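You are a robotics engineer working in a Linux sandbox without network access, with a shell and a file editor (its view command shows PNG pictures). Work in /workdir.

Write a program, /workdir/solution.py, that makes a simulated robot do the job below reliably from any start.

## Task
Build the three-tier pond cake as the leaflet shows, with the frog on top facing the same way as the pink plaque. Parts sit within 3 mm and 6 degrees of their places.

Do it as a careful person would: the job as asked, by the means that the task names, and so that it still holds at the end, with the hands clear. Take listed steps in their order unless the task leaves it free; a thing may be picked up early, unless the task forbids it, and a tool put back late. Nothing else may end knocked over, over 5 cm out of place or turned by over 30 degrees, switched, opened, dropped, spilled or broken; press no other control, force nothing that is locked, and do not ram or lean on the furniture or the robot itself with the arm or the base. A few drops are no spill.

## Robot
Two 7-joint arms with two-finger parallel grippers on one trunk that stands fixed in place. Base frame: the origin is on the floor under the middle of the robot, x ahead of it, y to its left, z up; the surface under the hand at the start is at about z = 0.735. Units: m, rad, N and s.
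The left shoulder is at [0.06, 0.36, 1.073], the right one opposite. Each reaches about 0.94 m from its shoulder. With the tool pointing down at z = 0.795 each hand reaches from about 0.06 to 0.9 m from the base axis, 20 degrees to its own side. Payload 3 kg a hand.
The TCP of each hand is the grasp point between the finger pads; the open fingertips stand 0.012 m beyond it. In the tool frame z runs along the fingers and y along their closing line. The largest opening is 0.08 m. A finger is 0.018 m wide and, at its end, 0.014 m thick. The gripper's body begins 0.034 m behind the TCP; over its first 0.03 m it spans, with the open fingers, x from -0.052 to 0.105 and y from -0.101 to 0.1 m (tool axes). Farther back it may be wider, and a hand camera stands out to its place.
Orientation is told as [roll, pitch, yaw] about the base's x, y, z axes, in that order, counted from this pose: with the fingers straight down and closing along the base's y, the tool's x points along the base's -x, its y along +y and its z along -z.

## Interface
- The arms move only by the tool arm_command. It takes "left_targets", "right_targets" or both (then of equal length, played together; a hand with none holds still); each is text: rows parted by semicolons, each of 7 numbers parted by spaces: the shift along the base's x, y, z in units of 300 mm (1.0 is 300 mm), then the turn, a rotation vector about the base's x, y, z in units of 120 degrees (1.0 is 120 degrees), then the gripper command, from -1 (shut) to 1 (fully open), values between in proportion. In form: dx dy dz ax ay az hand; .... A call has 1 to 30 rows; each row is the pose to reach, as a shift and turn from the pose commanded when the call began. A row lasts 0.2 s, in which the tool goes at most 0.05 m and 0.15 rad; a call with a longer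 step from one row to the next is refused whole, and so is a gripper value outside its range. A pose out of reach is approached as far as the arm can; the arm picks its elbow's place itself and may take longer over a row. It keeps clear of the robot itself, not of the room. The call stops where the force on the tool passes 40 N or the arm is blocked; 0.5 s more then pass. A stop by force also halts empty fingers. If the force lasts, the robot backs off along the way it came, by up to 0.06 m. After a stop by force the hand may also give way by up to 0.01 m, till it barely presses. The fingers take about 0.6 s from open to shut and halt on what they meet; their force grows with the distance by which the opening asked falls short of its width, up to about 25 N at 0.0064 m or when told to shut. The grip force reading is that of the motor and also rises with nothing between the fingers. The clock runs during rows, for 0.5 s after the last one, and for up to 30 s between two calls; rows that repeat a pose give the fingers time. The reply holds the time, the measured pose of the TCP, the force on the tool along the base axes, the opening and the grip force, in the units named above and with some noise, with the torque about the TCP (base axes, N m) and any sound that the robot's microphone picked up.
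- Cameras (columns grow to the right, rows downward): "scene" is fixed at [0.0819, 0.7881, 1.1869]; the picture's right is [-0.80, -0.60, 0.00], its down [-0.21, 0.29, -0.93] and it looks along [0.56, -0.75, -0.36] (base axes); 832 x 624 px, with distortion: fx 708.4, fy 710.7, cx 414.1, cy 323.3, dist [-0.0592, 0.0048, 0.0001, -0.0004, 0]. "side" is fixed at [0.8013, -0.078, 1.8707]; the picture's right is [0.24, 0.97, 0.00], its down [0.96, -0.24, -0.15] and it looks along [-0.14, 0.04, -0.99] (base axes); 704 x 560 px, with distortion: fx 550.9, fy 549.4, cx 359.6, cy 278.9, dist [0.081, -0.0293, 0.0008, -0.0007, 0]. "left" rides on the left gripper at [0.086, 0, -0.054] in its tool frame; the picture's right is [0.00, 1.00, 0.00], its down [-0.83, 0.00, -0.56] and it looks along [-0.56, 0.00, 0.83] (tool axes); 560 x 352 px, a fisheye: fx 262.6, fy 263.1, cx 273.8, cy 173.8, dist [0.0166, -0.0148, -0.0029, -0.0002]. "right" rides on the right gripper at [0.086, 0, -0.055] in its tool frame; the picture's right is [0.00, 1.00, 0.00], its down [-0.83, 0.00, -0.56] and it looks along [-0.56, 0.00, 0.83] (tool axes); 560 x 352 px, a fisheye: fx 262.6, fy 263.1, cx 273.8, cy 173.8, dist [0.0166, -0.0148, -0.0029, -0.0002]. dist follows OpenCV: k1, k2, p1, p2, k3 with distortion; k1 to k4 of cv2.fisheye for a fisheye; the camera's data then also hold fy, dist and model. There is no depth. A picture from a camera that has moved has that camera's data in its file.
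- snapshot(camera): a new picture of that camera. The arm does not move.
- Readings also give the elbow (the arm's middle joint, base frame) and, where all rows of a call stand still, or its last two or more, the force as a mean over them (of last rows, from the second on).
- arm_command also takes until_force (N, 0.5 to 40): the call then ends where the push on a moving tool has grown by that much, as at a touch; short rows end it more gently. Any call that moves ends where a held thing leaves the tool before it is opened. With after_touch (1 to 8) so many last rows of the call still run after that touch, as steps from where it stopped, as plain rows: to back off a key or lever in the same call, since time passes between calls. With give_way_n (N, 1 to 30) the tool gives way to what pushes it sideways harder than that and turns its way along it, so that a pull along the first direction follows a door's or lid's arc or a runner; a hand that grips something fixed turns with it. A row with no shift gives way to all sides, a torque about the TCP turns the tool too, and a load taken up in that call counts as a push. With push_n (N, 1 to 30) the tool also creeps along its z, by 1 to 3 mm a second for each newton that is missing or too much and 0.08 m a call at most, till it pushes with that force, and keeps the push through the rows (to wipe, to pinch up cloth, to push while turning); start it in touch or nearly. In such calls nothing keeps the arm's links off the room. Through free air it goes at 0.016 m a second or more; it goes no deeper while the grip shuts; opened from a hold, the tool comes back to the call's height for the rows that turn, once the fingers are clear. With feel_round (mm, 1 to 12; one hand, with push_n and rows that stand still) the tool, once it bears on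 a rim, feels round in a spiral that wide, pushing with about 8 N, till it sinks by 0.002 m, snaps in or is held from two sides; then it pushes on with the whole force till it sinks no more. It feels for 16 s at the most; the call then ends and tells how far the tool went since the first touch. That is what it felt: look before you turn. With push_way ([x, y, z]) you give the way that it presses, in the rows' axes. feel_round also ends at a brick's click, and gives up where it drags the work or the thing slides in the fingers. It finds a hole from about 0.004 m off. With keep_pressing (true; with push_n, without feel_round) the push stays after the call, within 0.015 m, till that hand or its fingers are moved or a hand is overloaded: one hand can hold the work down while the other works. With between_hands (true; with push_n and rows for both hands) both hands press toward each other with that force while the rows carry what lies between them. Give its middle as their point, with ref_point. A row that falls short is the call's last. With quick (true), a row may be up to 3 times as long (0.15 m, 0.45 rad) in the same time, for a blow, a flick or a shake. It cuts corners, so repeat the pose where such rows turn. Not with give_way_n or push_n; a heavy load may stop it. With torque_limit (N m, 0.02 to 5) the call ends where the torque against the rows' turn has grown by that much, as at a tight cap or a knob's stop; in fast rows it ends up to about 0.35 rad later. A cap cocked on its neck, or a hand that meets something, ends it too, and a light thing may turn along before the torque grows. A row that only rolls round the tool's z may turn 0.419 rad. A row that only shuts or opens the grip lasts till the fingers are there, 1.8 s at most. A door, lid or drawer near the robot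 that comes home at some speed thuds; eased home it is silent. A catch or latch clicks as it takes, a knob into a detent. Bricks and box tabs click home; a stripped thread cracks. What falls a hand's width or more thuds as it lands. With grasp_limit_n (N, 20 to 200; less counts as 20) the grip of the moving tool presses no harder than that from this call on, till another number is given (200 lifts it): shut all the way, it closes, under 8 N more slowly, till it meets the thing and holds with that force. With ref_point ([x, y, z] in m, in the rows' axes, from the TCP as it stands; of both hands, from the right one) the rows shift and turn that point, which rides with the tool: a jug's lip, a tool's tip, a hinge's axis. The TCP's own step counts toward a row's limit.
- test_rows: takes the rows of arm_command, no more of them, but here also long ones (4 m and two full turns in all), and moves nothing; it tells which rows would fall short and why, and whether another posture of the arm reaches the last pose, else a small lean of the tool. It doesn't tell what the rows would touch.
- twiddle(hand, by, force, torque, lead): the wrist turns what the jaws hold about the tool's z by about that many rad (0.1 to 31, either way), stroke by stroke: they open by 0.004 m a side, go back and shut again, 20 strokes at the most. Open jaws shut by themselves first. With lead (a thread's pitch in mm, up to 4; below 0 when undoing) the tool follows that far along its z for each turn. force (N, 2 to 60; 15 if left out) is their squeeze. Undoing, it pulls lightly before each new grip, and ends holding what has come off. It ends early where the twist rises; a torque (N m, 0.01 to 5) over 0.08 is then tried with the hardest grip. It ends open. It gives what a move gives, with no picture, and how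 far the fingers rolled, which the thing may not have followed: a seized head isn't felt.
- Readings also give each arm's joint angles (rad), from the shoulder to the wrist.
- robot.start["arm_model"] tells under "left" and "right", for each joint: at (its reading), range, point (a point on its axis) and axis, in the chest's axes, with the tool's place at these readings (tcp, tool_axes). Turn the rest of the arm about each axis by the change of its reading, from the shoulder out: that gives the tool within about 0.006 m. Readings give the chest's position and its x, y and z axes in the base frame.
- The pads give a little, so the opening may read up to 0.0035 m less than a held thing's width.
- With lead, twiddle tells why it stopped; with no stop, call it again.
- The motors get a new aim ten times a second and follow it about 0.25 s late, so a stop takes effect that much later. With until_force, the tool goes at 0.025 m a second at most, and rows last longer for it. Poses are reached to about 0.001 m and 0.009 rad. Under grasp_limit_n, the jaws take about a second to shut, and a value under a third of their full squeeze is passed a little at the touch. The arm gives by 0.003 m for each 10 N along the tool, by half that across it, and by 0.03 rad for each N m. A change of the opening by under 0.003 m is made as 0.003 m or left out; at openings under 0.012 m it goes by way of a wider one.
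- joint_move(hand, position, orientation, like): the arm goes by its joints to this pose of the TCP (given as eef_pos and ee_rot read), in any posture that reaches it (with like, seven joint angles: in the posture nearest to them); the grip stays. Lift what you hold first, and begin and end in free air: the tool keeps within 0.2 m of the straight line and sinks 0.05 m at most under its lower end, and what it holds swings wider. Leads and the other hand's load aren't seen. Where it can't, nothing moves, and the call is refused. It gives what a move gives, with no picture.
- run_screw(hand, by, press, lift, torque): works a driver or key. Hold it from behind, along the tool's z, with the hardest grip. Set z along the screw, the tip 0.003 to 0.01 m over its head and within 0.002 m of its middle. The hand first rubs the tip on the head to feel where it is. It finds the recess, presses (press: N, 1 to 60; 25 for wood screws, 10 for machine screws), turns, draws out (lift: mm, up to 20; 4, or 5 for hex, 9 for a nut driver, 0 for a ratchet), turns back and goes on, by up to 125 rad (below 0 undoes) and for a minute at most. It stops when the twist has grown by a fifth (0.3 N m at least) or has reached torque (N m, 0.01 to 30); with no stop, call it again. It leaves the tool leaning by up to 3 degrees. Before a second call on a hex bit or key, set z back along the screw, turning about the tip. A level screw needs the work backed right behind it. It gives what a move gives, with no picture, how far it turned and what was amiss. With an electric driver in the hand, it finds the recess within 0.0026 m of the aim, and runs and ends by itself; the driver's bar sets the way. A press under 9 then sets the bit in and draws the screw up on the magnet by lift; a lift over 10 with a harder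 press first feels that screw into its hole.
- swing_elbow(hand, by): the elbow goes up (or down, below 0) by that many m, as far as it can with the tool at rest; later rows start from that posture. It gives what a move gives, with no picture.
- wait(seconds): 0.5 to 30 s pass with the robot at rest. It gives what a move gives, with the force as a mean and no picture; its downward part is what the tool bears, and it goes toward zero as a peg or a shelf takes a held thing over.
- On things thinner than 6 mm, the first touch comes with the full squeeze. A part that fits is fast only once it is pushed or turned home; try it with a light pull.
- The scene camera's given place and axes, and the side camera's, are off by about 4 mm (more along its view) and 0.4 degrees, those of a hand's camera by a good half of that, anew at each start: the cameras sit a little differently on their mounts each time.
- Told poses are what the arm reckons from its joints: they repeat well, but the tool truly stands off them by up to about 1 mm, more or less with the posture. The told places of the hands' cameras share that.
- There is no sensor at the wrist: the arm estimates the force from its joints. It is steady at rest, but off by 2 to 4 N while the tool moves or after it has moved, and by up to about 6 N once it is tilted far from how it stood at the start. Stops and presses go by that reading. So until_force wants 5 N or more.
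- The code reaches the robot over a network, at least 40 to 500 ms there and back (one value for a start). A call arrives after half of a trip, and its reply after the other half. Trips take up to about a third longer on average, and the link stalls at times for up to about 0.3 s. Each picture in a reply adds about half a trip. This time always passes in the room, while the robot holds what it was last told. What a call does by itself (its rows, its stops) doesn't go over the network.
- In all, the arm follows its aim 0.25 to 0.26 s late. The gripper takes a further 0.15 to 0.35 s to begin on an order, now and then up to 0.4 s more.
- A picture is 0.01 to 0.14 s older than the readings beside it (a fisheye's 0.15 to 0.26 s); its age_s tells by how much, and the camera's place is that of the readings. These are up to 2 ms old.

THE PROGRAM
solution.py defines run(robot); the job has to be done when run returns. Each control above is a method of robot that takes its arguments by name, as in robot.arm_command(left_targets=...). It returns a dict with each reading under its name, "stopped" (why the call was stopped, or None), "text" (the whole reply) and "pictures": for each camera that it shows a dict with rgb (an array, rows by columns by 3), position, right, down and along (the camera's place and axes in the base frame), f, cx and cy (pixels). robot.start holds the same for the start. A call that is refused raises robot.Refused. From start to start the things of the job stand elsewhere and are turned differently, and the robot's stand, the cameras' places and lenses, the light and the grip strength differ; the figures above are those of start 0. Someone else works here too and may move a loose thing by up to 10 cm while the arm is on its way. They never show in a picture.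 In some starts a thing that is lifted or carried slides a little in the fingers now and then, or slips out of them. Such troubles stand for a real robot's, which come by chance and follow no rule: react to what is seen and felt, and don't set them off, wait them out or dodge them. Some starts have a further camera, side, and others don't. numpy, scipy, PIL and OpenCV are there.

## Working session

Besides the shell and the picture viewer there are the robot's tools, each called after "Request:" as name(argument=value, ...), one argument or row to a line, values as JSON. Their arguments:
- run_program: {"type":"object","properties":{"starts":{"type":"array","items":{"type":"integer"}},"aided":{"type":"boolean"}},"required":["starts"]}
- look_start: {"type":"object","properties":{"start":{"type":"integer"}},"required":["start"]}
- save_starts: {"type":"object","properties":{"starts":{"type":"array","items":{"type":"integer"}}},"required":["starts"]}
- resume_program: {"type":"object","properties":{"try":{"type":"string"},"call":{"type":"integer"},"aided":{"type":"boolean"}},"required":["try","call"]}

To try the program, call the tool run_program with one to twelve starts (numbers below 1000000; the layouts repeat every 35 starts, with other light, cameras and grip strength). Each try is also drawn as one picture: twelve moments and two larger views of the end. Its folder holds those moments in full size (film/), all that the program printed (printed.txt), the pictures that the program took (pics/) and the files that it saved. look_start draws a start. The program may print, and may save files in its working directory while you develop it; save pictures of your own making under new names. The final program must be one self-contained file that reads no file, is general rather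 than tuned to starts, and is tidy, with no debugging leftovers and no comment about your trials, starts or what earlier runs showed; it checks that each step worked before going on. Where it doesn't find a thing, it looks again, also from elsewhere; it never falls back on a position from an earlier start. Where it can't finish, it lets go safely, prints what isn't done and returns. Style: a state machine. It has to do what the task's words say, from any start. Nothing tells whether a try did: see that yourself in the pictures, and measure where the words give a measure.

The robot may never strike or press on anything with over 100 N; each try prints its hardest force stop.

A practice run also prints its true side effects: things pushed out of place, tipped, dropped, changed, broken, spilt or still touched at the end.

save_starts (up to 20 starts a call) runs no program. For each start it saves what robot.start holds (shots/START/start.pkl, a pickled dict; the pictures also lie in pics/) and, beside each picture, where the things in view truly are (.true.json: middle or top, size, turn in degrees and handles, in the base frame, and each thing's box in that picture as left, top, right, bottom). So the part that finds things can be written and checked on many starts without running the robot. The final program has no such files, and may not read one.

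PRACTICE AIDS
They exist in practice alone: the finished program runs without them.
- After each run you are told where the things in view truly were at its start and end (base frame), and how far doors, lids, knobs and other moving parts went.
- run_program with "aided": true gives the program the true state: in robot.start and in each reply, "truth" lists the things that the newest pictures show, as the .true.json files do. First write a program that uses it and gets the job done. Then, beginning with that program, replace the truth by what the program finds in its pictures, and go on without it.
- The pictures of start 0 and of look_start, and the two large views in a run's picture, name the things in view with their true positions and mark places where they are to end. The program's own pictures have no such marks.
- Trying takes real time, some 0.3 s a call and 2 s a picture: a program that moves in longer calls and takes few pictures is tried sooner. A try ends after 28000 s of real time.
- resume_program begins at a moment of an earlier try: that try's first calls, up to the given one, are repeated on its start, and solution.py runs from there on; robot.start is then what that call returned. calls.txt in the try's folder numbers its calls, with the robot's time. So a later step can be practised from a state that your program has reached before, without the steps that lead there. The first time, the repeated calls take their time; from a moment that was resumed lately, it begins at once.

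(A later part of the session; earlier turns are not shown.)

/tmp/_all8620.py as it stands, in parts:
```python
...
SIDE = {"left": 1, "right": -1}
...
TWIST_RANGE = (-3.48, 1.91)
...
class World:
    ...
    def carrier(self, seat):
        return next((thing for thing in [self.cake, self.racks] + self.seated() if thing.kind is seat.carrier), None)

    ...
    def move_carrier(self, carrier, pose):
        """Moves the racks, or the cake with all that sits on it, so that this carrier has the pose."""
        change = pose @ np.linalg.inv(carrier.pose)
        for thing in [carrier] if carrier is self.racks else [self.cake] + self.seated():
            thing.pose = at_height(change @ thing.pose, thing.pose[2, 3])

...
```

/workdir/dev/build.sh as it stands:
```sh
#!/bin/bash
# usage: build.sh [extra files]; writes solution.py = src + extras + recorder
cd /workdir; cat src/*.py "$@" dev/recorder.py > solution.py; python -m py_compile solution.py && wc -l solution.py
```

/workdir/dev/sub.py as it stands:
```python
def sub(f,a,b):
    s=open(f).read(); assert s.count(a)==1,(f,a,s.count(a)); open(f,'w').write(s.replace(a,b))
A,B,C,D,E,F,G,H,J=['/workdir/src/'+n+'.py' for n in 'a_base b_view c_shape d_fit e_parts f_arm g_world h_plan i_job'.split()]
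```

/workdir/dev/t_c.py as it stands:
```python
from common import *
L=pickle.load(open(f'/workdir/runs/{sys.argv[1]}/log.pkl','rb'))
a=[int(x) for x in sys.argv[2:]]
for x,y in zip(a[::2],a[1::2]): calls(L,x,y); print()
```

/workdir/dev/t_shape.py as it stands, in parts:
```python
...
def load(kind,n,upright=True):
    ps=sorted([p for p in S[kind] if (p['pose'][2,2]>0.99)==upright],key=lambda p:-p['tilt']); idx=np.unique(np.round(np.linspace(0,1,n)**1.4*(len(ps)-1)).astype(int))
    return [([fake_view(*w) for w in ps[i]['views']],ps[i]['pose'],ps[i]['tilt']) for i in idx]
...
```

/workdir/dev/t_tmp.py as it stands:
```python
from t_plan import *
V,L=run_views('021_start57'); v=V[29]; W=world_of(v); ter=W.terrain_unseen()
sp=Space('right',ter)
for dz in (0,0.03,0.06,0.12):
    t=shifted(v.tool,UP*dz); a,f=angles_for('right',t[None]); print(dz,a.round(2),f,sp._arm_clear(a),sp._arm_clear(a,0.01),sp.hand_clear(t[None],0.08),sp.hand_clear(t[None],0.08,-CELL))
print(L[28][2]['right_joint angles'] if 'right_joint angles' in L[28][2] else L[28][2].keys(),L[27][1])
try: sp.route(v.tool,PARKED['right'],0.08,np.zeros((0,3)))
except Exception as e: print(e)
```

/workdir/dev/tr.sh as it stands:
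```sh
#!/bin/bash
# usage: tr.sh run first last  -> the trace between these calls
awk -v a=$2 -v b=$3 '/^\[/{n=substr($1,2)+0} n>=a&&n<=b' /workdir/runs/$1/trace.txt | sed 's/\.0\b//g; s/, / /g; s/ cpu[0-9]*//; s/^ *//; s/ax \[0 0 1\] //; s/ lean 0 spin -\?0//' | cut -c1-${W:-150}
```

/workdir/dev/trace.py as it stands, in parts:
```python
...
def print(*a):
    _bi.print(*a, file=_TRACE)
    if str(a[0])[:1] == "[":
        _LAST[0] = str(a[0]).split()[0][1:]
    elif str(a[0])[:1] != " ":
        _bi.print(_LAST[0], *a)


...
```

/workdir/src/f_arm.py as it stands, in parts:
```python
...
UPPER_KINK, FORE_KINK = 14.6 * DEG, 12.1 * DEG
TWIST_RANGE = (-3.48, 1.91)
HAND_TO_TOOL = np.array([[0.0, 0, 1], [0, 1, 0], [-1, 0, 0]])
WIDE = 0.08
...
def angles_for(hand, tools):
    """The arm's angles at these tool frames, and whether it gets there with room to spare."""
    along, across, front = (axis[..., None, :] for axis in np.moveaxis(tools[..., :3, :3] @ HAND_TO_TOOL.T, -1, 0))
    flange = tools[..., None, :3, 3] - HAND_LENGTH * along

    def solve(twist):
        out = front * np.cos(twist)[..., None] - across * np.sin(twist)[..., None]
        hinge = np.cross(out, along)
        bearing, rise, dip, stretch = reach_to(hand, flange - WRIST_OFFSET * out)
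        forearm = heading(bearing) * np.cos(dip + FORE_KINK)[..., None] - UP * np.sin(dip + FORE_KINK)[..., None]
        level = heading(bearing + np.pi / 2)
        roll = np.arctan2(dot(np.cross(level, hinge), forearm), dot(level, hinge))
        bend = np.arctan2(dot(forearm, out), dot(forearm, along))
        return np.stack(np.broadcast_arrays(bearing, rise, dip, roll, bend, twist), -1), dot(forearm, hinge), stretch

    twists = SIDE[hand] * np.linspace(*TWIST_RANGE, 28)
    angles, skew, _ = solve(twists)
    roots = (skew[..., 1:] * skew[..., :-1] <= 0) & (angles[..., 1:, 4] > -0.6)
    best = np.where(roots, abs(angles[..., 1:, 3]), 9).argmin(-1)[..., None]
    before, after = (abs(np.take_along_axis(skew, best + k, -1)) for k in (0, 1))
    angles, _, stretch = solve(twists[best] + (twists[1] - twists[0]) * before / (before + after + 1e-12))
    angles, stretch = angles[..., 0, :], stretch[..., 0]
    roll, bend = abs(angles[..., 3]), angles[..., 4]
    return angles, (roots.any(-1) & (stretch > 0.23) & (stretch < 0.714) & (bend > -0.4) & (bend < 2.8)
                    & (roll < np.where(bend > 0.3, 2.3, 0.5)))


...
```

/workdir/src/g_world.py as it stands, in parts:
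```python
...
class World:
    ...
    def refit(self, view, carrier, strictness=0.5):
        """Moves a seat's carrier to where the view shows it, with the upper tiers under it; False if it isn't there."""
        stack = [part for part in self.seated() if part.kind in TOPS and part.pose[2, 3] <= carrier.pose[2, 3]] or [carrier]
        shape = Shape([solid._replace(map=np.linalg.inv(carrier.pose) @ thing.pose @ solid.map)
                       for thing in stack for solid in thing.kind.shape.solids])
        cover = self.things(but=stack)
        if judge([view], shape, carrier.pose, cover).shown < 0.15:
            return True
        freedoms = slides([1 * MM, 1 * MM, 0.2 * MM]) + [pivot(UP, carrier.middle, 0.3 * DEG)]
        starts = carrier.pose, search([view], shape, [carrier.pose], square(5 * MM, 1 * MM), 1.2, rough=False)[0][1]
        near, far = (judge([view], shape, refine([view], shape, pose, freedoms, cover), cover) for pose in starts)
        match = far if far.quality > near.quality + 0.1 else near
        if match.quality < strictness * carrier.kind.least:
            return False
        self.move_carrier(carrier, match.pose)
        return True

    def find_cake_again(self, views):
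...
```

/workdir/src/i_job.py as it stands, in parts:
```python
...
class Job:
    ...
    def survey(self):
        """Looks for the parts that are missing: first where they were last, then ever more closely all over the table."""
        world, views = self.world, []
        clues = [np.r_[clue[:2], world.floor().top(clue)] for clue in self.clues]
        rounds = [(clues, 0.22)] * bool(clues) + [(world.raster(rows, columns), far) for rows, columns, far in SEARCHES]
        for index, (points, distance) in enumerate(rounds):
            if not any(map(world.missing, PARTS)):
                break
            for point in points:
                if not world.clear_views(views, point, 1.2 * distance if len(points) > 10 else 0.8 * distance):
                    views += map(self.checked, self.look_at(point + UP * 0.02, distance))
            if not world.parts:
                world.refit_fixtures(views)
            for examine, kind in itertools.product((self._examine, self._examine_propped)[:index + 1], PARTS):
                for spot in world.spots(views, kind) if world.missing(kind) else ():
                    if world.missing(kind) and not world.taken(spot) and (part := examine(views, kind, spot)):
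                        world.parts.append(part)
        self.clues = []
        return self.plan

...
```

```bash
cd /workdir; export OPENBLAS_NUM_THREADS=1; PYTHONPATH=dev python - <<'EOF'
from sub import *
sub(F,"TWIST_RANGE = (-3.48, 1.91)\n","TWIST_RANGE, INWARD_LIMIT = (-3.48, 1.91), 1.17\n")
sub(F,"    twists = SIDE[hand] * np.linspace(*TWIST_RANGE, 28)\n","    twists = SIDE[hand] * np.linspace(TWIST_RANGE[0] - 0.1, TWIST_RANGE[1] + 0.1, 29)\n")
sub(F,'''    roll, bend = abs(angles[..., 3]), angles[..., 4]
    return angles, (roots.any(-1) & (stretch > 0.23) & (stretch < 0.714) & (bend > -0.4) & (bend < 2.8)
                    & (roll < np.where(bend > 0.3, 2.3, 0.5)))
''','''    inward, roll, bend, twist = -SIDE[hand] * angles[..., 0], abs(angles[..., 3]), angles[..., 4], SIDE[hand] * angles[..., 5]
    return angles, (roots.any(-1) & (stretch > 0.23) & (stretch < 0.714) & (inward < INWARD_LIMIT) & (bend > -0.4) & (bend < 2.8)
                    & (roll < np.where(bend > 0.3, 2.3, 0.5)) & (twist > TWIST_RANGE[0]) & (twist < TWIST_RANGE[1]))
''')
sub(J,"            if not world.parts:\n","            if views and not world.parts:\n")
EOF
python dev/t_tmp.py; (N=260 python dev/t_plan.py 0 18 22 19 24 32 2 31 34 17 > /tmp/p1.txt 2>&1 &); N=260 python dev/t_plan.py 0 0 1 3 4 5 6 7 8 9; sleep 20; cat /tmp/p1.txt
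```

```text
0 [[-0.19  1.32  0.63  0.    0.73 -1.91]] [False] [ True] [ True] [ True] [ True]
0.03 [[-0.19  1.38  0.55  0.    0.81 -1.91]] [False] [ True] [ True] [ True] [ True]
0.06 [[-0.19  1.42  0.47  0.    0.89 -1.91]] [False] [ True] [ True] [ True] [ True]
0.12 [[-0.19  1.5   0.31  0.    1.05 -1.91]] [False] [ True] [ True] [ True] [ True]
[-0.012, -0.005, -0.175, 2.416, 0.0, 0.733, 1.911] {'hand': 'right', 'position': [0.5372507083405015, -0.449868557574538, 0.9513396550542713], 'orientation': [-3.5442348331748974e-06, 1.0101432752263051e-05, -2.0943855210891336], 'like': [-0.18612761513328518, -0.006902771966188381, 0.0, 2.418439267082605, 1.6051851951483264e-05, 0.7300561583580708, 1.9082459451099296]}
0 0 20 moves 23s (routes 3) 
1 0 20 moves 23s (routes 3) 
3 0 21 moves 25s (routes 3) RESCUE step 2; pink lily ax1 l t-36/-36 c3.8 TABLE
4 0 20 moves 19s (routes 3) 
5 0 20 moves 23s (routes 2) pillar ax0 l t-44/46 c1.7; via33
6 0 22 moves 17s (routes 2) white lily ax-0 r t-0/0 c1.0 TABLE; white lily ax-0 r t-44/-44 c3.3 TABLE; white lily ax0 r t-24/66 c0.8; white lily ax0 l t-36/54 c1.5; small tier ax1 l t-36/-36 c3.4
7 0 20 moves 13s (routes 2) pillar ax1 l t-36/-36 c4.2
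8 0 21 moves 14s (routes 2) white lily ax0 r t-24/-11 c1.1 TABLE; white lily ax0 r t-24/66 c1.1
9 0 22 moves 13s (routes 2) RESCUE step 2; pink lily ax0 r t-12/-25 c6.3 TABLE; pink lily ax0 l t-0/-0 c2.5 TABLE; pink lily ax0 l t-24/66 c0.8
18 0 21 moves 27s (routes 3) pillar ax0 l t-24/-24 c2.3 TABLE; pillar ax0 l t-24/66 c1.7
22 0 21 moves 25s (routes 3) RESCUE step 2; white lily ax0 r t-9/-9 c3.3 TABLE; white lily ax0 l t-24/66 c1.0
19 0 20 moves 24s (routes 3) yellow lily ax1 r t-44/-44 c3.2
24 0 20 moves 25s (routes 3) 
32 0 20 moves 18s (routes 2) 
2 0 21 moves 16s (routes 2) pink lily ax-0 r t-0/-13 c1.1 TABLE; pink lily ax0 r t-36/54 c1.3; white lily ax1 r t-0/-0 c2.6
31 0 20 moves 12s (routes 2) 
34 0 21 moves 16s (routes 2) pink lily ax0 r t-24/-12 c6.0 TABLE; pink lily ax0 l t-24/66 c2.0; yellow lily ax1 r t-44/-44 c4.8
17 0 20 moves 13s (routes 2) small tier ax1 l t-50/-50 c4.5
```

```bash
cd /workdir; W=150 dev/tr.sh 021_start59 255 275 | grep -v "q 0.0" | head -14; echo; W=150 dev/tr.sh 021_start63 420 440 | grep -v "q 0.0" | head -14; cat > dev/t_peck.py <<'EOF'
import re,glob,sys,collections
for f in sorted(glob.glob('/workdir/runs/%s*/trace.txt'%sys.argv[1])):
    out=[];
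    for l in open(f):
        m=re.match(r'\[(\d+) .*?\] (\w+) (.*)',l)
        if m and m[2]=='approach':
            k=re.match(r'(.*?) (left|right) .*tilt (\S+)',m[3]); cur=f"{m[1]}:{k[1]} {k[2][0]} {k[3]}"; lefts=[]
        if m and m[2] in('release','recover') and lefts and (len(lefts)>1 or lefts[-1]>2.5): out.append(f"{cur} {lefts}"); lefts=[]
        m=re.match(r'\s+left (\S+) pecks',l)
        if m: lefts.append(round(float(m[1])))
    print(f.split('/')[-2],'; '.join(out))
EOF
python dev/t_peck.py 021
```

```text
[259 t402] insert 
left 0.1 pecks 0
[261 t406] release 
[263 t409] verify 
refit large cake True d [0.5 0.3 0] foot [0.5 0.3 0] q 1.46 shown 0.28
confirm pink lily q 0.64 shown 1.00 d [0.1 -0 0] foot [0.1 -0 0]
[264 t409] plan 
[264 t409] approach pink lily right cost 0.6 [326.5 -319 735] yaw 29 tilt -24/-24 -> [88 0]
confirm pink lily q -0.02 shown 1.00 d [0.6 4.1 0] foot [0.6 4.1 0] lean 0 spin 40
The pink lily is not where it should be.
[268 t417] survey 
identify pink lily at [313 -239 735] from 156 v[274] q 0.68 [307.1 -207.9 748.5] ax [0.19 -0.98 -0] yaw -169
[274 t424] plan 
[274 t424] approach pink lily left cost 4.9 [307.1 -207.9 748.5] ax [0.19 -0.98 -0] yaw -169 tilt -21/-21 -> None

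[421 t621] verify 
confirm white lily q 0.23 shown 0.88 d [2.3 -5.2 0] foot [2.3 -5.2 0] lean 0 spin 111
refit middle tier True d [1.8 -4.8 0] foot [1.8 -4.8 0] q 0.73 shown 0.94
confirm white lily q 0.30 shown 1.00 d [0.2 0.1 0] foot [0.2 0.1 0] lean 0 spin -1
[428 t630] plan 
[428 t630] approach white lily right cost 0.5 [483.2 -345.2 735] yaw 32 tilt -24/-24 -> [-0 -42]
lacks white lily [439.5 -246.7 735] yaw -147 v432
The white lily is not where it should be.
[432 t638] survey 
identify white lily at [441 -251 735] from 152 v[438] q 0.38 [439 -247.7 735] yaw 32
[438 t645] plan 
[438 t645] approach white lily right cost 0.5 [439 -247.7 735] yaw 32 tilt -24/-24 -> [-42 0]
confirm white lily q 0.34 shown 1.00 d [-1.4 -0.3 0] foot [-1.4 -0.3 0] lean 0 spin 1
identify white lily at [439 -248 735] from 173 v[441] q 0.34 [437.6 -247.9 735] yaw 33
021_start52 311:yellow lily r -0/-0 [20, 19, 0]
021_start53 
021_start54 
021_start57 
021_start59 
021_start60 271:pink lily r -12/-12 [21, -2]; 299:yellow lily r -0/-0 [21, -2]
021_start63 323:pink lily r -0/-0 [21, -2]; 389:white lily r -24/66 [21, 21, 20, 21, 0]; 459:white lily r -24/-24 [4]
021_start64 241:pink lily r -0/-0 [20, 20, 0]; 269:yellow lily r -0/-0 [20, 21, 0]
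```

```bash
cd /workdir; export OPENBLAS_NUM_THREADS=1; W=150 dev/tr.sh 021_start64 247 264 | head -20; python dev/t_c.py 021_start64 250 266 | cut -c1-200 | grep -v snap; W=150 dev/tr.sh 021_start63 389 421 | grep -v insert
```

```text
[249 t424] carry 
[251 t427] align 
find_in_hand q 0.65 shown 0.69 d [-0.6 -0.4 -0.1] foot [-0.6 -0.5 -0.1] lean 0.2 spin -0
refit large cake True d [-1 0.1 0] foot [-1 0.1 0] q 0.91 shown 0.59
find_in_hand q 0.65 shown 0.69 d [-0 0 -0.1] foot [-0.2 0 -0.1] lean 0.3 spin -0
refit large cake True d [0 0.3 0] foot [0 0.3 0] q 0.53 shown 0.60
[257 t434] insert 
left 20.4 pecks 1
[260 t439] align 
find_in_hand q 0.68 shown 0.69 d [0 0.1 -0.1] foot [-0.1 0.1 -0.1] lean 0.3 spin -0
refit large cake True d [0.1 -0.1 0] foot [0.1 -0.1 0] q 0.56 shown 0.59
[261 t439] insert 
left 20.5 pecks 2
[264 t443] insert 
left -0 pecks 2
250 arm_c carry r 3 {} t425.1 [ 411.5 -189.5  830.5] [0.002 0.002 0.978] F [-2.3  0.4  2.5] o25.8 
251 joint carry r 1 {} t427.2 [498.2  20.3 915.1] [0.002 0.003 0.47 ] F [ 0.8 -1.5  0.5] o25.8 
252 wait align r 1 {} t428.5 [498.2  19.6 915. ] [0.002 0.003 0.471] F [ 0.9 -1.7  0.5] o25.8 
254 arm_c align r 2 {} t430.6 [498.   19.7 911.8] [0.002 0.003 0.471] F [-0.2 -1.3  1.4] o25.8 
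255 arm_c align r 3 {} t432.1 [497.7  19.7 866.6] [ 0.    -0.003  0.471] F [ 0.5 -0.5  2.6] o25.8 
256 arm_c align r 3 {} t433.5 [497.8  19.9 846.2] [ 0.    -0.003  0.471] F [ 0.  -1.1  3.9] o25.8 
258 arm_c insert r 2 {} t435.6 [498.3  20.7 845.6] [ 0.    -0.003  0.471] F [-0.8 -0.7  2.6] o25.8 
259 arm_c insert r 11 {'until_force': 6} t437.3 [498.3  20.4 842. ] [ 0.    -0.002  0.471] F [-1.7 -1.2  4. ] o25.8 stopped in row 5 (right hand): the force on the tool changed by as much as was asked
260 arm_c insert r 2 {} t438.6 [498.5  20.3 846.9] [ 0.    -0.002  0.471] F [-0.1  0.4  1. ] o25.8 
262 arm_c insert r 2 {} t440.7 [498.2  20.5 845.5] [-0.009 -0.011  0.471] F [0.8 0.1 0.3] o25.8 
263 arm_c insert r 11 {'until_force': 6} t442.2 [498.1  20.1 841.8] [-0.009 -0.011  0.471] F [ 0.8 -0.6  2.2] o25.8 stopped in row 4 (right hand): the force on the tool changed by as much as was asked
264 arm_c insert r 2 {} t443.4 [497.9  20.2 847. ] [-0.009 -0.011  0.471] F [ 0.1  0.5 -0.2] o25.8 
265 arm_c insert r 2 {} t444.6 [496.4  19.3 845.7] [-0.009 -0.011  0.471] F [0.  0.5 1.3] o25.8 

[389 t575] plan 
[389 t575] approach white lily right cost 0.9 [440 -486.7 746] ax [0.5 0.87 0] yaw -30 tilt -24/66 -> [0 42]
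confirm white lily q 0.58 shown 1.00 d [-1.6 -1.8 0] foot [-1.4 -1.9 0] lean 0.5 spin 3
identify white lily at [453 -464 735] from 153 v[392] q 0.50 [438.6 -488.5 746] ax [0.5 0.87 0] yaw -30
[392 t582] grasp 
confirm white lily q 0.61 shown 0.98 d [-0.3 -0 0] foot [-0.3 -0 0] lean 0 spin -109
opening 20.6
[396 t588] carry 
[398 t594] align 
find_in_hand q 0.62 shown 0.68 d [-0.2 -0.1 -0.3] foot [-0.2 -0.1 -0.3] lean 0.1 spin 0
refit middle tier True d [-1.7 3.4 0] foot [-1.7 3.4 0] q 0.28 shown 0.53
find_in_hand q 0.62 shown 0.68 d [-0 0 0.1] foot [-0.1 -0.1 0.1] lean 0.2 spin 1
left 20.8 pecks 1
[407 t603] align 
find_in_hand q 0.61 shown 0.68 d [0 0 -0] foot [-0 -0 -0] lean 0.1 spin -1
left 20.6 pecks 2
left 20.2 pecks 3
left 20.8 pecks 4
left -0.1 pecks 4
[419 t618] release 
[421 t621] verify 
confirm white lily q 0.23 shown 0.88 d [2.3 -5.2 0] foot [2.3 -5.2 0] lean 0 spin 111
refit middle tier True d [1.8 -4.8 0] foot [1.8 -4.8 0] q 0.73 shown 0.94
confirm white lily q 0.30 shown 1.00 d [0.2 0.1 0] foot [0.2 0.1 0] lean 0 spin -1
```

```bash
cd /workdir; PYTHONPATH=dev python - <<'EOF'
from sub import *
sub(G,'''        if match.quality < strictness * carrier.kind.least:
            return False
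        self.move_carrier(carrier, match.pose)
        return True
''','''        if match.quality > 1.15 * carrier.kind.least:
            self.move_carrier(carrier, match.pose)
        return match.quality > strictness * carrier.kind.least
''')
sub(G,"Moves a seat's carrier to where the view shows it, with the upper tiers under it; False if it isn't there.","Moves a seat's carrier to where the view clearly shows it and the upper tiers under it; False if it isn't there.")
EOF
dev/build.sh dev/trace.py
```

```text
2235 solution.py
```

Request:
run_program(
  starts=[88,92,66,67,69,37,38,61],
)

```text
start 88: the program ran to its end; ended at 968 s after 668 calls; force stops 0; side effects: none; picture: runs/022_start88/film.png
truly, at the start (base frame, m): large show cake middle [0.528, -0.02, 0.771], turned -89.0 degrees; cake pillar middle [0.714, 0.148, 0.765], turned 86.0 degrees; cake pillar middle [0.348, 0.255, 0.745], turned -99.0 degrees; cake pillar middle [0.655, 0.387, 0.765], turned 171.0 degrees; cake pillar middle [0.367, 0.359, 0.765], turned 139.0 degrees; middle cake tier middle [0.56, 0.243, 0.787], turned -71.0 degrees; small cake tier middle [0.789, 0.321, 0.76], turned -130.0 degrees; lily pad middle [0.532, 0.387, 0.742], turned 31.0 degrees; sugar frog middle [0.355, -0.015, 0.754], turned -10.0 degrees; white sugar lily middle [0.595, -0.48, 0.753], turned -19.0 degrees; pink sugar lily middle [0.424, -0.492, 0.755], turned 108.0 degrees; yellow sugar lily middle [0.359, -0.203, 0.755], turned 67.0 degrees; white sugar lily middle [0.404, -0.293, 0.753], turned 36.0 degrees; yellow sugar lily middle [0.336, -0.068, 0.755], turned -179.0 degrees; white sugar lily middle [0.653, -0.403, 0.753], turned -79.0 degrees; pink sugar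 lily middle [0.353, -0.265, 0.755], turned -117.0 degrees
truly, at the end (base frame, m): large show cake middle [0.528, -0.02, 0.771], turned -89.0 degrees; cake pillar middle [0.497, 0.009, 0.821], turned 59.0 degrees; cake pillar middle [0.498, -0.052, 0.821], turned -83.0 degrees; cake pillar middle [0.558, 0.011, 0.821], turned 68.0 degrees; cake pillar middle [0.559, -0.05, 0.821], turned 97.0 degrees; middle cake tier middle [0.528, -0.021, 0.894], turned -88.0 degrees; small cake tier middle [0.528, -0.021, 0.957], turned 157.0 degrees; lily pad middle [0.528, -0.021, 0.975], turned 33.0 degrees; sugar frog middle [0.528, -0.021, 0.99], turned -89.0 degrees; white sugar lily middle [0.572, -0.019, 0.9], turned -32.0 degrees; pink sugar lily middle [0.541, 0.068, 0.811], turned 149.0 degrees; yellow sugar lily middle [0.469, 0.047, 0.811], turned 134.0 degrees; white sugar lily middle [0.527, 0.022, 0.9], turned 119.0 degrees; yellow sugar lily middle [0.472, -0.09, 0.811], turned 178.0 degrees; white sugar lily middle [0.486, -0.022, 0.9], turned -61.0 degrees; pink sugar lily middle [0.546, -0.107, 0.811], turned -122.0 degrees
106 Setback: the right arm did not get there: stopped in row 4 (right hand): the held thing left the tool; the commanded pose is now the measured one
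107 The pillar is not where it should be.
117 The pillar is not where it should be.
666 The pond cake is built.
666 calls 669 wall 1891 in calls 1753

start 92: the program ran to its end; ended at 871 s after 602 calls; force stops 0; side effects: none; picture: runs/022_start92/film.png
truly, at the start (base frame, m): large show cake middle [0.635, -0.03, 0.771], turned -90.0 degrees; cake pillar middle [0.671, 0.168, 0.765], turned 169.0 degrees; cake pillar middle [0.621, 0.175, 0.765], turned 30.0 degrees; cake pillar middle [0.443, 0.196, 0.765], turned -172.0 degrees; cake pillar middle [0.614, 0.245, 0.765], turned 175.0 degrees; middle cake tier middle [0.807, 0.212, 0.787], turned -10.0 degrees; small cake tier middle [0.813, 0.384, 0.76], turned -72.0 degrees; lily pad middle [0.691, 0.401, 0.742], turned -138.0 degrees; sugar frog middle [0.472, 0.146, 0.754], turned 12.0 degrees; white sugar lily middle [0.621, -0.521, 0.753], turned 140.0 degrees; pink sugar lily middle [0.449, -0.454, 0.755], turned -28.0 degrees; yellow sugar lily middle [0.474, -0.181, 0.755], turned 47.0 degrees; white sugar lily middle [0.49, -0.231, 0.753], turned -139.0 degrees; yellow sugar lily middle [0.753, -0.26, 0.755], turned 89.0 degrees; white sugar lily middle [0.683, -0.173, 0.746], turned -139.0 degrees; pink sugar lily middle [0.692, -0.466, 0.755], turned 94.0 degrees
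truly, at the end (base frame, m): large show cake middle [0.635, -0.03, 0.771], turned -90.0 degrees; cake pillar middle [0.666, 0.001, 0.821], turned 155.0 degrees; cake pillar middle [0.605, 0.0, 0.821], turned 1.0 degrees; cake pillar middle [0.666, -0.06, 0.821], turned 159.0 degrees; cake pillar middle [0.605, -0.061, 0.821], turned 145.0 degrees; middle cake tier middle [0.636, -0.03, 0.894], turned 0.0 degrees; small cake tier middle [0.636, -0.03, 0.957], turned -162.0 degrees; lily pad middle [0.635, -0.031, 0.975], turned 117.0 degrees; sugar frog middle [0.635, -0.03, 0.99], turned -89.0 degrees; white sugar lily middle [0.636, 0.013, 0.9], turned 176.0 degrees; pink sugar lily middle [0.546, -0.03, 0.811], turned 12.0 degrees; yellow sugar lily middle [0.578, 0.039, 0.811], turned 81.0 degrees; white sugar lily middle [0.679, -0.03, 0.9], turned -149.0 degrees; yellow sugar lily middle [0.578, -0.098, 0.811], turned 102.0 degrees; white sugar lily middle [0.636, -0.072, 0.9], turned 165.0 degrees; pink sugar lily middle [0.651, -0.118, 0.811], turned -78.0 degrees
26 Setback: the right arm did not get there: it fell short
600 The pond cake is built.
600 calls 603 wall 1738 in calls 1626

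start 66: the program ran to its end; ended at 794 s after 550 calls; force stops 0; side effects: none; picture: runs/022_start66/film.png
truly, at the start (base frame, m): large show cake middle [0.574, 0.007, 0.771], turned -87.0 degrees; cake pillar middle [0.611, 0.217, 0.765], turned 89.0 degrees; cake pillar middle [0.62, 0.401, 0.765], turned -73.0 degrees; cake pillar middle [0.542, 0.352, 0.765], turned 142.0 degrees; cake pillar middle [0.524, 0.411, 0.765], turned 124.0 degrees; middle cake tier middle [0.771, 0.251, 0.787], turned -118.0 degrees; small cake tier middle [0.7, 0.414, 0.76], turned 9.0 degrees; lily pad middle [0.409, 0.399, 0.742], turned -82.0 degrees; sugar frog middle [0.399, 0.134, 0.754], turned -8.0 degrees; white sugar lily middle [0.4, -0.065, 0.753], turned 111.0 degrees; pink sugar lily middle [0.396, 0.03, 0.755], turned -176.0 degrees; yellow sugar lily middle [0.746, -0.19, 0.755], turned 134.0 degrees; white sugar lily middle [0.739, -0.353, 0.753], turned 102.0 degrees; yellow sugar lily middle [0.466, -0.207, 0.755], turned -16.0 degrees; white sugar lily middle [0.731, -0.415, 0.753], turned -141.0 degrees; pink sugar lily middle [0.443, -0.282, 0.755], turned 13.0 degrees
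truly, at the end (base frame, m): large show cake middle [0.574, 0.007, 0.771], turned -87.0 degrees; cake pillar middle [0.603, 0.038, 0.821], turned 62.0 degrees; cake pillar middle [0.545, -0.025, 0.821], turned -114.0 degrees; cake pillar middle [0.543, 0.035, 0.821], turned 115.0 degrees; cake pillar middle [0.606, -0.022, 0.821], turned 111.0 degrees; middle cake tier middle [0.575, 0.006, 0.894], turned -177.0 degrees; small cake tier middle [0.575, 0.006, 0.957], turned -34.0 degrees; lily pad middle [0.575, 0.006, 0.975], turned -125.0 degrees; sugar frog middle [0.575, 0.006, 0.99], turned -88.0 degrees; white sugar lily middle [0.532, 0.004, 0.9], turned 90.0 degrees; pink sugar lily middle [0.486, 0.003, 0.811], turned -166.0 degrees; yellow sugar lily middle [0.514, 0.073, 0.811], turned -150.0 degrees; white sugar lily middle [0.577, -0.036, 0.9], turned -165.0 degrees; yellow sugar lily middle [0.52, -0.064, 0.811], turned -1.0 degrees; white sugar lily middle [0.618, 0.008, 0.9], turned 179.0 degrees; pink sugar lily middle [0.586, 0.095, 0.811], turned 90.0 degrees
549 The pond cake is built.
549 calls 551 wall 1583 in calls 1467

start 67: the program ran to its end; ended at 837 s after 543 calls; force stops 0; side effects: none; picture: runs/022_start67/film.png
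truly, at the start (base frame, m): large show cake middle [0.635, 0.02, 0.771], turned -90.0 degrees; cake pillar middle [0.473, 0.252, 0.765], turned 139.0 degrees; cake pillar middle [0.695, 0.299, 0.765], turned -6.0 degrees; cake pillar middle [0.575, 0.482, 0.765], turned 23.0 degrees; cake pillar middle [0.452, 0.176, 0.765], turned 21.0 degrees; middle cake tier middle [0.837, 0.335, 0.787], turned 115.0 degrees; small cake tier middle [0.683, 0.413, 0.76], turned 111.0 degrees; lily pad middle [0.457, 0.356, 0.742], turned 132.0 degrees; sugar frog middle [0.44, -0.056, 0.754], turned -89.0 degrees; white sugar lily middle [0.712, -0.427, 0.753], turned -72.0 degrees; pink sugar lily middle [0.465, -0.16, 0.755], turned -150.0 degrees; yellow sugar lily middle [0.523, -0.236, 0.755], turned -128.0 degrees; white sugar lily middle [0.469, -0.273, 0.753], turned -146.0 degrees; yellow sugar lily middle [0.457, 0.112, 0.755], turned -23.0 degrees; white sugar lily middle [0.752, -0.16, 0.753], turned -124.0 degrees; pink sugar lily middle [0.579, -0.452, 0.755], turned -62.0 degrees
truly, at the end (base frame, m): large show cake middle [0.635, 0.02, 0.771], turned -90.0 degrees; cake pillar middle [0.666, -0.01, 0.821], turned 125.0 degrees; cake pillar middle [0.605, -0.011, 0.821], turned -51.0 degrees; cake pillar middle [0.605, 0.05, 0.821], turned 69.0 degrees; cake pillar middle [0.666, 0.05, 0.821], turned 6.0 degrees; middle cake tier middle [0.636, 0.02, 0.894], turned 90.0 degrees; small cake tier middle [0.636, 0.019, 0.957], turned 82.0 degrees; lily pad middle [0.636, 0.02, 0.975], turned 73.0 degrees; sugar frog middle [0.636, 0.02, 0.99], turned -88.0 degrees; white sugar lily middle [0.636, 0.062, 0.9], turned -2.0 degrees; pink sugar lily middle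 [0.65, 0.108, 0.811], turned -48.0 degrees; yellow sugar lily middle [0.578, -0.048, 0.811], turned -94.0 degrees; white sugar lily middle [0.593, 0.019, 0.9], turned -108.0 degrees; yellow sugar lily middle [0.578, 0.088, 0.811], turned 72.0 degrees; white sugar lily middle [0.636, -0.023, 0.9], turned -17.0 degrees; pink sugar lily middle [0.651, -0.068, 0.811], turned 162.0 degrees
541 The pond cake is built.
541 calls 544 wall 1623 in calls 1518

start 69: the program ran to its end; ended at 1028 s after 588 calls; force stops 0; side effects: none; picture: runs/022_start69/film.png
truly, at the start (base frame, m): large show cake middle [0.535, -0.03, 0.771], turned -90.0 degrees; cake pillar middle [0.813, 0.33, 0.765], turned 79.0 degrees; cake pillar middle [0.378, 0.054, 0.765], turned 150.0 degrees; cake pillar middle [0.731, 0.399, 0.765], turned 141.0 degrees; cake pillar middle [0.683, 0.392, 0.765], turned 15.0 degrees; middle cake tier middle [0.688, 0.192, 0.787], turned 83.0 degrees; small cake tier middle [0.555, 0.227, 0.76], turned 115.0 degrees; lily pad middle [0.572, 0.319, 0.742], turned 2.0 degrees; sugar frog middle [0.35, -0.076, 0.754], turned 11.0 degrees; white sugar lily middle [0.461, -0.523, 0.753], turned 41.0 degrees; pink sugar lily middle [0.432, -0.294, 0.755], turned -168.0 degrees; yellow sugar lily middle [0.362, -0.291, 0.755], turned -141.0 degrees; white sugar lily middle [0.371, -0.21, 0.753], turned 177.0 degrees; yellow sugar lily middle [0.58, -0.544, 0.755], turned -62.0 degrees; white sugar lily middle [0.38, -0.452, 0.753], turned -159.0 degrees; pink sugar lily middle [0.565, -0.491, 0.755], turned -93.0 degrees
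truly, at the end (base frame, m): large show cake middle [0.535, -0.03, 0.771], turned -90.0 degrees; cake pillar middle [0.566, 0.0, 0.821], turned -133.0 degrees; cake pillar middle [0.505, -0.061, 0.821], turned 152.0 degrees; cake pillar middle [0.566, -0.061, 0.821], turned 35.0 degrees; cake pillar middle [0.505, 0.0, 0.821], turned -91.0 degrees; middle cake tier middle [0.536, -0.03, 0.894], turned 90.0 degrees; small cake tier middle [0.536, -0.031, 0.957], turned 85.0 degrees; lily pad middle [0.536, -0.031, 0.975], turned -28.0 degrees; sugar frog middle [0.536, -0.031, 0.99], turned -89.0 degrees; white sugar lily middle [0.536, -0.073, 0.9], turned -138.0 degrees; pink sugar lily middle [0.55, 0.058, 0.811], turned -78.0 degrees; yellow sugar lily middle [0.477, -0.098, 0.811], turned -108.0 degrees; white sugar lily middle [0.579, -0.03, 0.9], turned 162.0 degrees; yellow sugar lily middle [0.478, 0.038, 0.811], turned -34.0 degrees; white sugar lily middle [0.536, 0.013, 0.9], turned -78.0 degrees; pink sugar lily middle [0.446, -0.03, 0.811], turned -2.0 degrees
407 Setback: there is no free way for the left arm
477 The white lily is not where it should be.
586 The pond cake is built.
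586 calls 589 wall 1893 in calls 1767

start 37: the program ran to its end; ended at 942 s after 558 calls; force stops 0; side effects: none; picture: runs/022_start37/film.png
truly, at the start (base frame, m): large show cake middle [0.569, 0.025, 0.771], turned -87.0 degrees; cake pillar middle [0.521, 0.382, 0.765], turned 123.0 degrees; cake pillar middle [0.69, 0.277, 0.765], turned -103.0 degrees; cake pillar middle [0.407, 0.308, 0.765], turned -160.0 degrees; cake pillar middle [0.4, 0.242, 0.765], turned -100.0 degrees; middle cake tier middle [0.57, 0.251, 0.787], turned 94.0 degrees; small cake tier middle [0.761, 0.207, 0.76], turned 25.0 degrees; lily pad middle [0.408, 0.398, 0.742], turned 122.0 degrees; sugar frog middle [0.431, -0.348, 0.754], turned 123.0 degrees; white sugar lily middle [0.459, -0.463, 0.753], turned -31.0 degrees; pink sugar lily middle [0.413, -0.287, 0.755], turned 177.0 degrees; yellow sugar lily middle [0.432, -0.166, 0.755], turned 160.0 degrees; white sugar lily middle [0.732, -0.342, 0.753], turned 166.0 degrees; yellow sugar lily middle [0.747, 0.1, 0.755], turned -88.0 degrees; white sugar lily middle [0.476, -0.216, 0.753], turned 26.0 degrees; pink sugar lily middle [0.397, -0.229, 0.755], turned 57.0 degrees
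truly, at the end (base frame, m): large show cake middle [0.569, 0.025, 0.771], turned -87.0 degrees; cake pillar middle [0.54, -0.007, 0.821], turned 81.0 degrees; cake pillar middle [0.537, 0.054, 0.821], turned -130.0 degrees; cake pillar middle [0.601, -0.004, 0.821], turned 172.0 degrees; cake pillar middle [0.597, 0.057, 0.821], turned -127.0 degrees; middle cake tier middle [0.569, 0.025, 0.894], turned 93.0 degrees; small cake tier middle [0.569, 0.025, 0.957], turned -2.0 degrees; lily pad middle [0.569, 0.025, 0.975], turned 80.0 degrees; sugar frog middle [0.568, 0.026, 0.99], turned -87.0 degrees; white sugar lily middle [0.567, 0.068, 0.9], turned 0.0 degrees; pink sugar lily middle [0.579, 0.114, 0.811], turned -135.0 degrees; yellow sugar lily middle [0.508, 0.09, 0.811], turned -134.0 degrees; white sugar lily middle [0.612, 0.028, 0.9], turned -45.0 degrees; yellow sugar lily middle [0.515, -0.046, 0.811], turned -61.0 degrees; white sugar lily middle [0.571, -0.018, 0.9], turned -60.0 degrees; pink sugar lily middle [0.48, 0.021, 0.811], turned 61.0 degrees
557 The pond cake is built.
557 calls 559 wall 1806 in calls 1693

start 38: the program ran to its end; ended at 896 s after 601 calls; force stops 0; side effects: none; picture: runs/022_start38/film.png
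truly, at the start (base frame, m): large show cake middle [0.685, 0.02, 0.771], turned -90.0 degrees; cake pillar middle [0.707, 0.344, 0.765], turned 106.0 degrees; cake pillar middle [0.516, 0.367, 0.765], turned -167.0 degrees; cake pillar middle [0.669, 0.26, 0.765], turned 1.0 degrees; cake pillar middle [0.488, 0.408, 0.765], turned -164.0 degrees; middle cake tier middle [0.811, 0.248, 0.787], turned 176.0 degrees; small cake tier middle [0.907, 0.395, 0.76], turned -171.0 degrees; lily pad middle [0.474, 0.227, 0.742], turned -9.0 degrees; sugar frog middle [0.517, -0.125, 0.754], turned 43.0 degrees; white sugar lily middle [0.566, -0.33, 0.753], turned -72.0 degrees; pink sugar lily middle [0.48, -0.027, 0.755], turned -168.0 degrees; yellow sugar lily middle [0.559, -0.236, 0.755], turned -146.0 degrees; white sugar lily middle [0.512, -0.472, 0.753], turned 78.0 degrees; yellow sugar lily middle [0.681, -0.473, 0.755], turned -131.0 degrees; white sugar lily middle [0.508, -0.218, 0.753], turned -50.0 degrees; pink sugar lily middle [0.788, -0.329, 0.755], turned -51.0 degrees
truly, at the end (base frame, m): large show cake middle [0.685, 0.02, 0.771], turned -90.0 degrees; cake pillar middle [0.716, -0.01, 0.821], turned 77.0 degrees; cake pillar middle [0.655, -0.01, 0.821], turned 164.0 degrees; cake pillar middle [0.716, 0.051, 0.821], turned -28.0 degrees; cake pillar middle [0.655, 0.051, 0.821], turned -165.0 degrees; middle cake tier middle [0.685, 0.021, 0.894], turned 180.0 degrees; small cake tier middle [0.685, 0.021, 0.957], turned -94.0 degrees; lily pad middle [0.685, 0.021, 0.975], turned -23.0 degrees; sugar frog middle [0.685, 0.021, 0.99], turned -89.0 degrees; white sugar lily middle [0.728, 0.021, 0.9], turned -48.0 degrees; pink sugar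 lily middle [0.7, 0.108, 0.811], turned -48.0 degrees; yellow sugar lily middle [0.628, -0.048, 0.811], turned -130.0 degrees; white sugar lily middle [0.685, -0.022, 0.9], turned -78.0 degrees; yellow sugar lily middle [0.628, 0.088, 0.811], turned -63.0 degrees; white sugar lily middle [0.686, 0.064, 0.9], turned 12.0 degrees; pink sugar lily middle [0.596, 0.02, 0.811], turned -33.0 degrees
253 Setback: the right arm did not get there: it fell short
261 Setback: the right arm did not get there: it fell short
263 Setback: the right arm did not get there: it fell short
265 Setback: the right arm did not get there: it fell short
267 Setback: the right arm did not get there: it fell short
269 Setback: the right arm did not get there: it fell short
271 Setback: the right arm did not get there: it fell short
273 Setback: the right arm did not get there: it fell short
275 Setback: the right arm did not get there: it fell short
277 Setback: the right arm did not get there: it fell short
279 Setback: the right arm did not get there: it fell short
281 Setback: the right arm did not get there: it fell short
283 Setback: the right arm did not get there: it fell short
599 The pond cake is built.
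599 calls 602 wall 1794 in calls 1677

start 61: the program ran to its end; ended at 992 s after 617 calls; force stops 0; side effects: none; picture: runs/022_start61/film.png
truly, at the start (base frame, m): large show cake middle [0.735, 0.02, 0.771], turned -90.0 degrees; cake pillar middle [0.562, 0.157, 0.765], turned 48.0 degrees; cake pillar middle [0.72, 0.224, 0.765], turned -144.0 degrees; cake pillar middle [0.664, 0.283, 0.765], turned 58.0 degrees; cake pillar middle [0.653, 0.449, 0.745], turned 169.0 degrees; middle cake tier middle [0.895, 0.278, 0.787], turned -26.0 degrees; small cake tier middle [0.812, 0.415, 0.76], turned 3.0 degrees; lily pad middle [0.539, 0.368, 0.742], turned -4.0 degrees; sugar frog middle [0.532, -0.177, 0.754], turned -54.0 degrees; white sugar lily middle [0.566, 0.058, 0.753], turned 21.0 degrees; pink sugar lily middle [0.576, -0.253, 0.755], turned 58.0 degrees; yellow sugar lily middle [0.591, -0.322, 0.755], turned -141.0 degrees; white sugar lily middle [0.545, -0.006, 0.753], turned -74.0 degrees; yellow sugar lily middle [0.78, -0.427, 0.755], turned -120.0 degrees; white sugar lily middle [0.665, -0.465, 0.753], turned 7.0 degrees; pink sugar lily middle [0.85, -0.322, 0.755], turned -82.0 degrees
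truly, at the end (base frame, m): large show cake middle [0.735, 0.02, 0.771], turned -90.0 degrees; cake pillar middle [0.766, -0.011, 0.821], turned -117.0 degrees; cake pillar middle [0.705, -0.011, 0.821], turned -174.0 degrees; cake pillar middle [0.766, 0.051, 0.821], turned 28.0 degrees; cake pillar middle [0.705, 0.05, 0.821], turned 147.0 degrees; middle cake tier middle [0.735, 0.02, 0.894], turned 0.0 degrees; small cake tier middle [0.735, 0.02, 0.957], turned -58.0 degrees; lily pad middle [0.735, 0.019, 0.975], turned -125.0 degrees; sugar frog middle [0.735, 0.02, 0.99], turned -92.0 degrees; white sugar lily middle [0.778, 0.021, 0.9], turned 72.0 degrees; pink sugar lily middle [0.75, 0.108, 0.811], turned 56.0 degrees; yellow sugar lily middle [0.678, -0.048, 0.811], turned -108.0 degrees; white sugar lily middle [0.735, 0.063, 0.9], turned -137.0 degrees; yellow sugar lily middle [0.678, 0.088, 0.811], turned -54.0 degrees; white sugar lily middle [0.736, -0.023, 0.9], turned -24.0 degrees; pink sugar lily middle [0.751, -0.068, 0.811], turned -47.0 degrees
616 The pond cake is built.
616 calls 618 wall 1917 in calls 1786
```

```bash
cd /workdir; export OPENBLAS_NUM_THREADS=1; cat > dev/t_j.py <<'EOF'
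import pickle,sys,numpy as np
L=pickle.load(open(f'/workdir/runs/{sys.argv[1]}/log.pkl','rb'))
for i in range(int(sys.argv[2]),int(sys.argv[3])):
    n,kw,r,tag=L[i]
    if n in('snapshot','wait'): continue
    h=kw.get('hand') or ('left' if 'left_targets' in kw else 'right')
    if 'refused' in r: print(i,'refused'); continue
    want=np.round(np.array(kw['position'])*1000).tolist()+np.round(kw['orientation'],2).tolist()+['like']+np.round(kw['like'],2).tolist() if n=='joint_move' else kw[h+'_targets'].split(';')[-1]
    print(i,n[:5],tag[0],h[0],str(want).replace(',',''),'\n     ->',np.round(np.array(r[h+'_eef_pos'])*1000),np.round(r[h+'_ee_rot'],2),'q',np.round(r[h+'_joint angles'],2),(r.get('stopped') or '')[:50])
EOF
python dev/t_j.py 022_start38 251 267; python dev/t_j.py 022_start38 283 290;  python dev/t_j.py 022_start92 24 32
```

```text
251 arm_c grasp r 0.00000 0.00000 0.00000 0.00000 0.00000 0.00000 -1.00000 
     -> [ 748. -298.  803.] [ 0.   -0.    0.09] q [ 0.09  0.79  0.    1.61 -0.    0.74 -0.  ] 
252 arm_c carry r 0.00016 -0.00201 0.09972 0.00113 -0.00181 0.00099 -1.00000 
     -> [ 748. -298.  833.] [ 0.   -0.    0.09] q [ 0.09  0.73  0.    1.63 -0.    0.78 -0.  ] 
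253 joint carry r [760.0 -27.0 941.0 -0.0 -0.0 0.36 'like' 0.44 0.9 0.0 1.03 -0.0 1.21 0.08] 
     -> [761. -27. 941.] [-0.   -0.    0.36] q [ 0.44  0.9   0.01  1.02 -0.01  1.22  0.09] 
256 arm_c align r -0.00146 -0.00072 -0.01005 0.00001 0.00001 0.00004 -1.00000 
     -> [760. -27. 938.] [-0.   -0.    0.36] q [ 0.44  0.9   0.01  1.03 -0.01  1.21  0.09] 
257 arm_c align r 0.00000 0.00000 -0.15162 0.00000 -0.00000 0.00000 -1.00000 
     -> [760. -27. 893.] [-0.   -0.    0.36] q [ 0.44  0.95  0.01  1.06 -0.01  1.13  0.09] 
258 arm_c align r 0.00000 0.00000 -0.06667 0.00000 -0.00000 0.00000 -1.00000 
     -> [763. -24. 886.] [-0.   -0.02  0.36] q [ 0.44  0.96  0.01  1.06 -0.01  1.1   0.09] 
259 arm_c align r -0.00954 -0.01076 -0.04495 -0.00148 0.00659 0.00161 -1.00000 
     -> [761. -30. 873.] [-0.01 -0.    0.37] q [ 0.44  0.97  0.01  1.08 -0.02  1.09  0.08] 
261 arm_c align r -0.02868 -0.00218 0.04297 -0.06293 0.19505 -0.00784 -1.00000 
     -> [757. -32. 875.] [0.   0.17 0.36] q [ 0.43  1.3   0.02  0.45 -0.01  1.57  0.08] 
263 arm_c recover r -0.00200 0.00067 0.19967 -0.00017 0.00045 -0.00000 -1.00000 
     -> [750. -32. 925.] [0.01 0.19 0.36] q [0.43 1.21 0.03 0.48 0.   1.64 0.08] 
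265 arm_c recover r 0.00033 0.00000 0.19900 0.00000 0.00000 0.00000 -1.00000 
     -> [750. -32. 924.] [0.01 0.19 0.36] q [0.43 1.21 0.03 0.48 0.   1.64 0.08] 
283 arm_c recover r 0.00000 0.00033 0.09033 0.00000 0.00000 0.00000 -1.00000 
     -> [ 735.  -39. 1029.] [0.01 0.18 0.36] q [0.43 1.1  0.03 0.41 0.   1.81 0.08] 
285 arm_c recover r 0.00033 0.00000 0.07033 0.00000 0.00000 0.00000 -1.00000 
     -> [ 733.  -40. 1040.] [0.01 0.18 0.36] q [0.43 1.06 0.03 0.46 0.   1.8  0.08] 
287 arm_c recover r 0.00000 0.00000 0.03500 0.00000 0.00000 0.00000 -1.00000 
     -> [ 731.  -41. 1049.] [0.01 0.18 0.36] q [0.43 1.05 0.03 0.44 0.   1.82 0.08] 
288 joint relocate r [660.0 26.0 1059.0 -0.0 -0.0 -0.26 'like' 0.57 0.54 0.0 1.33 -0.0 1.27 0.83] 
     -> [ 660.   27. 1060.] [-0.   -0.   -0.26] q [ 0.57  0.55  0.01  1.32 -0.01  1.27  0.84] 
24 joint calibrate r [620.0 -15.0 918.0 -0.0 -0.0 2.36 'like' 0.55 0.5 0.0 1.77 0.0 0.87 -1.8] 
     -> [620. -15. 918.] [-0.    0.    2.36] q [ 0.52  0.5   0.03  1.78 -0.02  0.86 -1.79] 
27 joint survey r [534.0 -452.0 951.0 0.0 -0.0 -2.09 'like' -0.19 -0.02 0.0 2.43 -0.0 0.73 1.9] 
     -> [ 533. -452.  952.] [ 0.   -0.   -2.09] q [ 0.01 -0.02 -0.2   2.43 -0.01  0.73  1.91] 
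30 joint survey r [790.0 -451.0 951.0 0.0 -0.0 -1.83 'like' -0.12 0.71 0.0 1.33 -0.0 1.1 1.71] 
     -> [ 790. -450.  951.] [ 0.   -0.   -1.83] q [-0.11  0.71 -0.01  1.34  0.01  1.09  1.7 ] 
```

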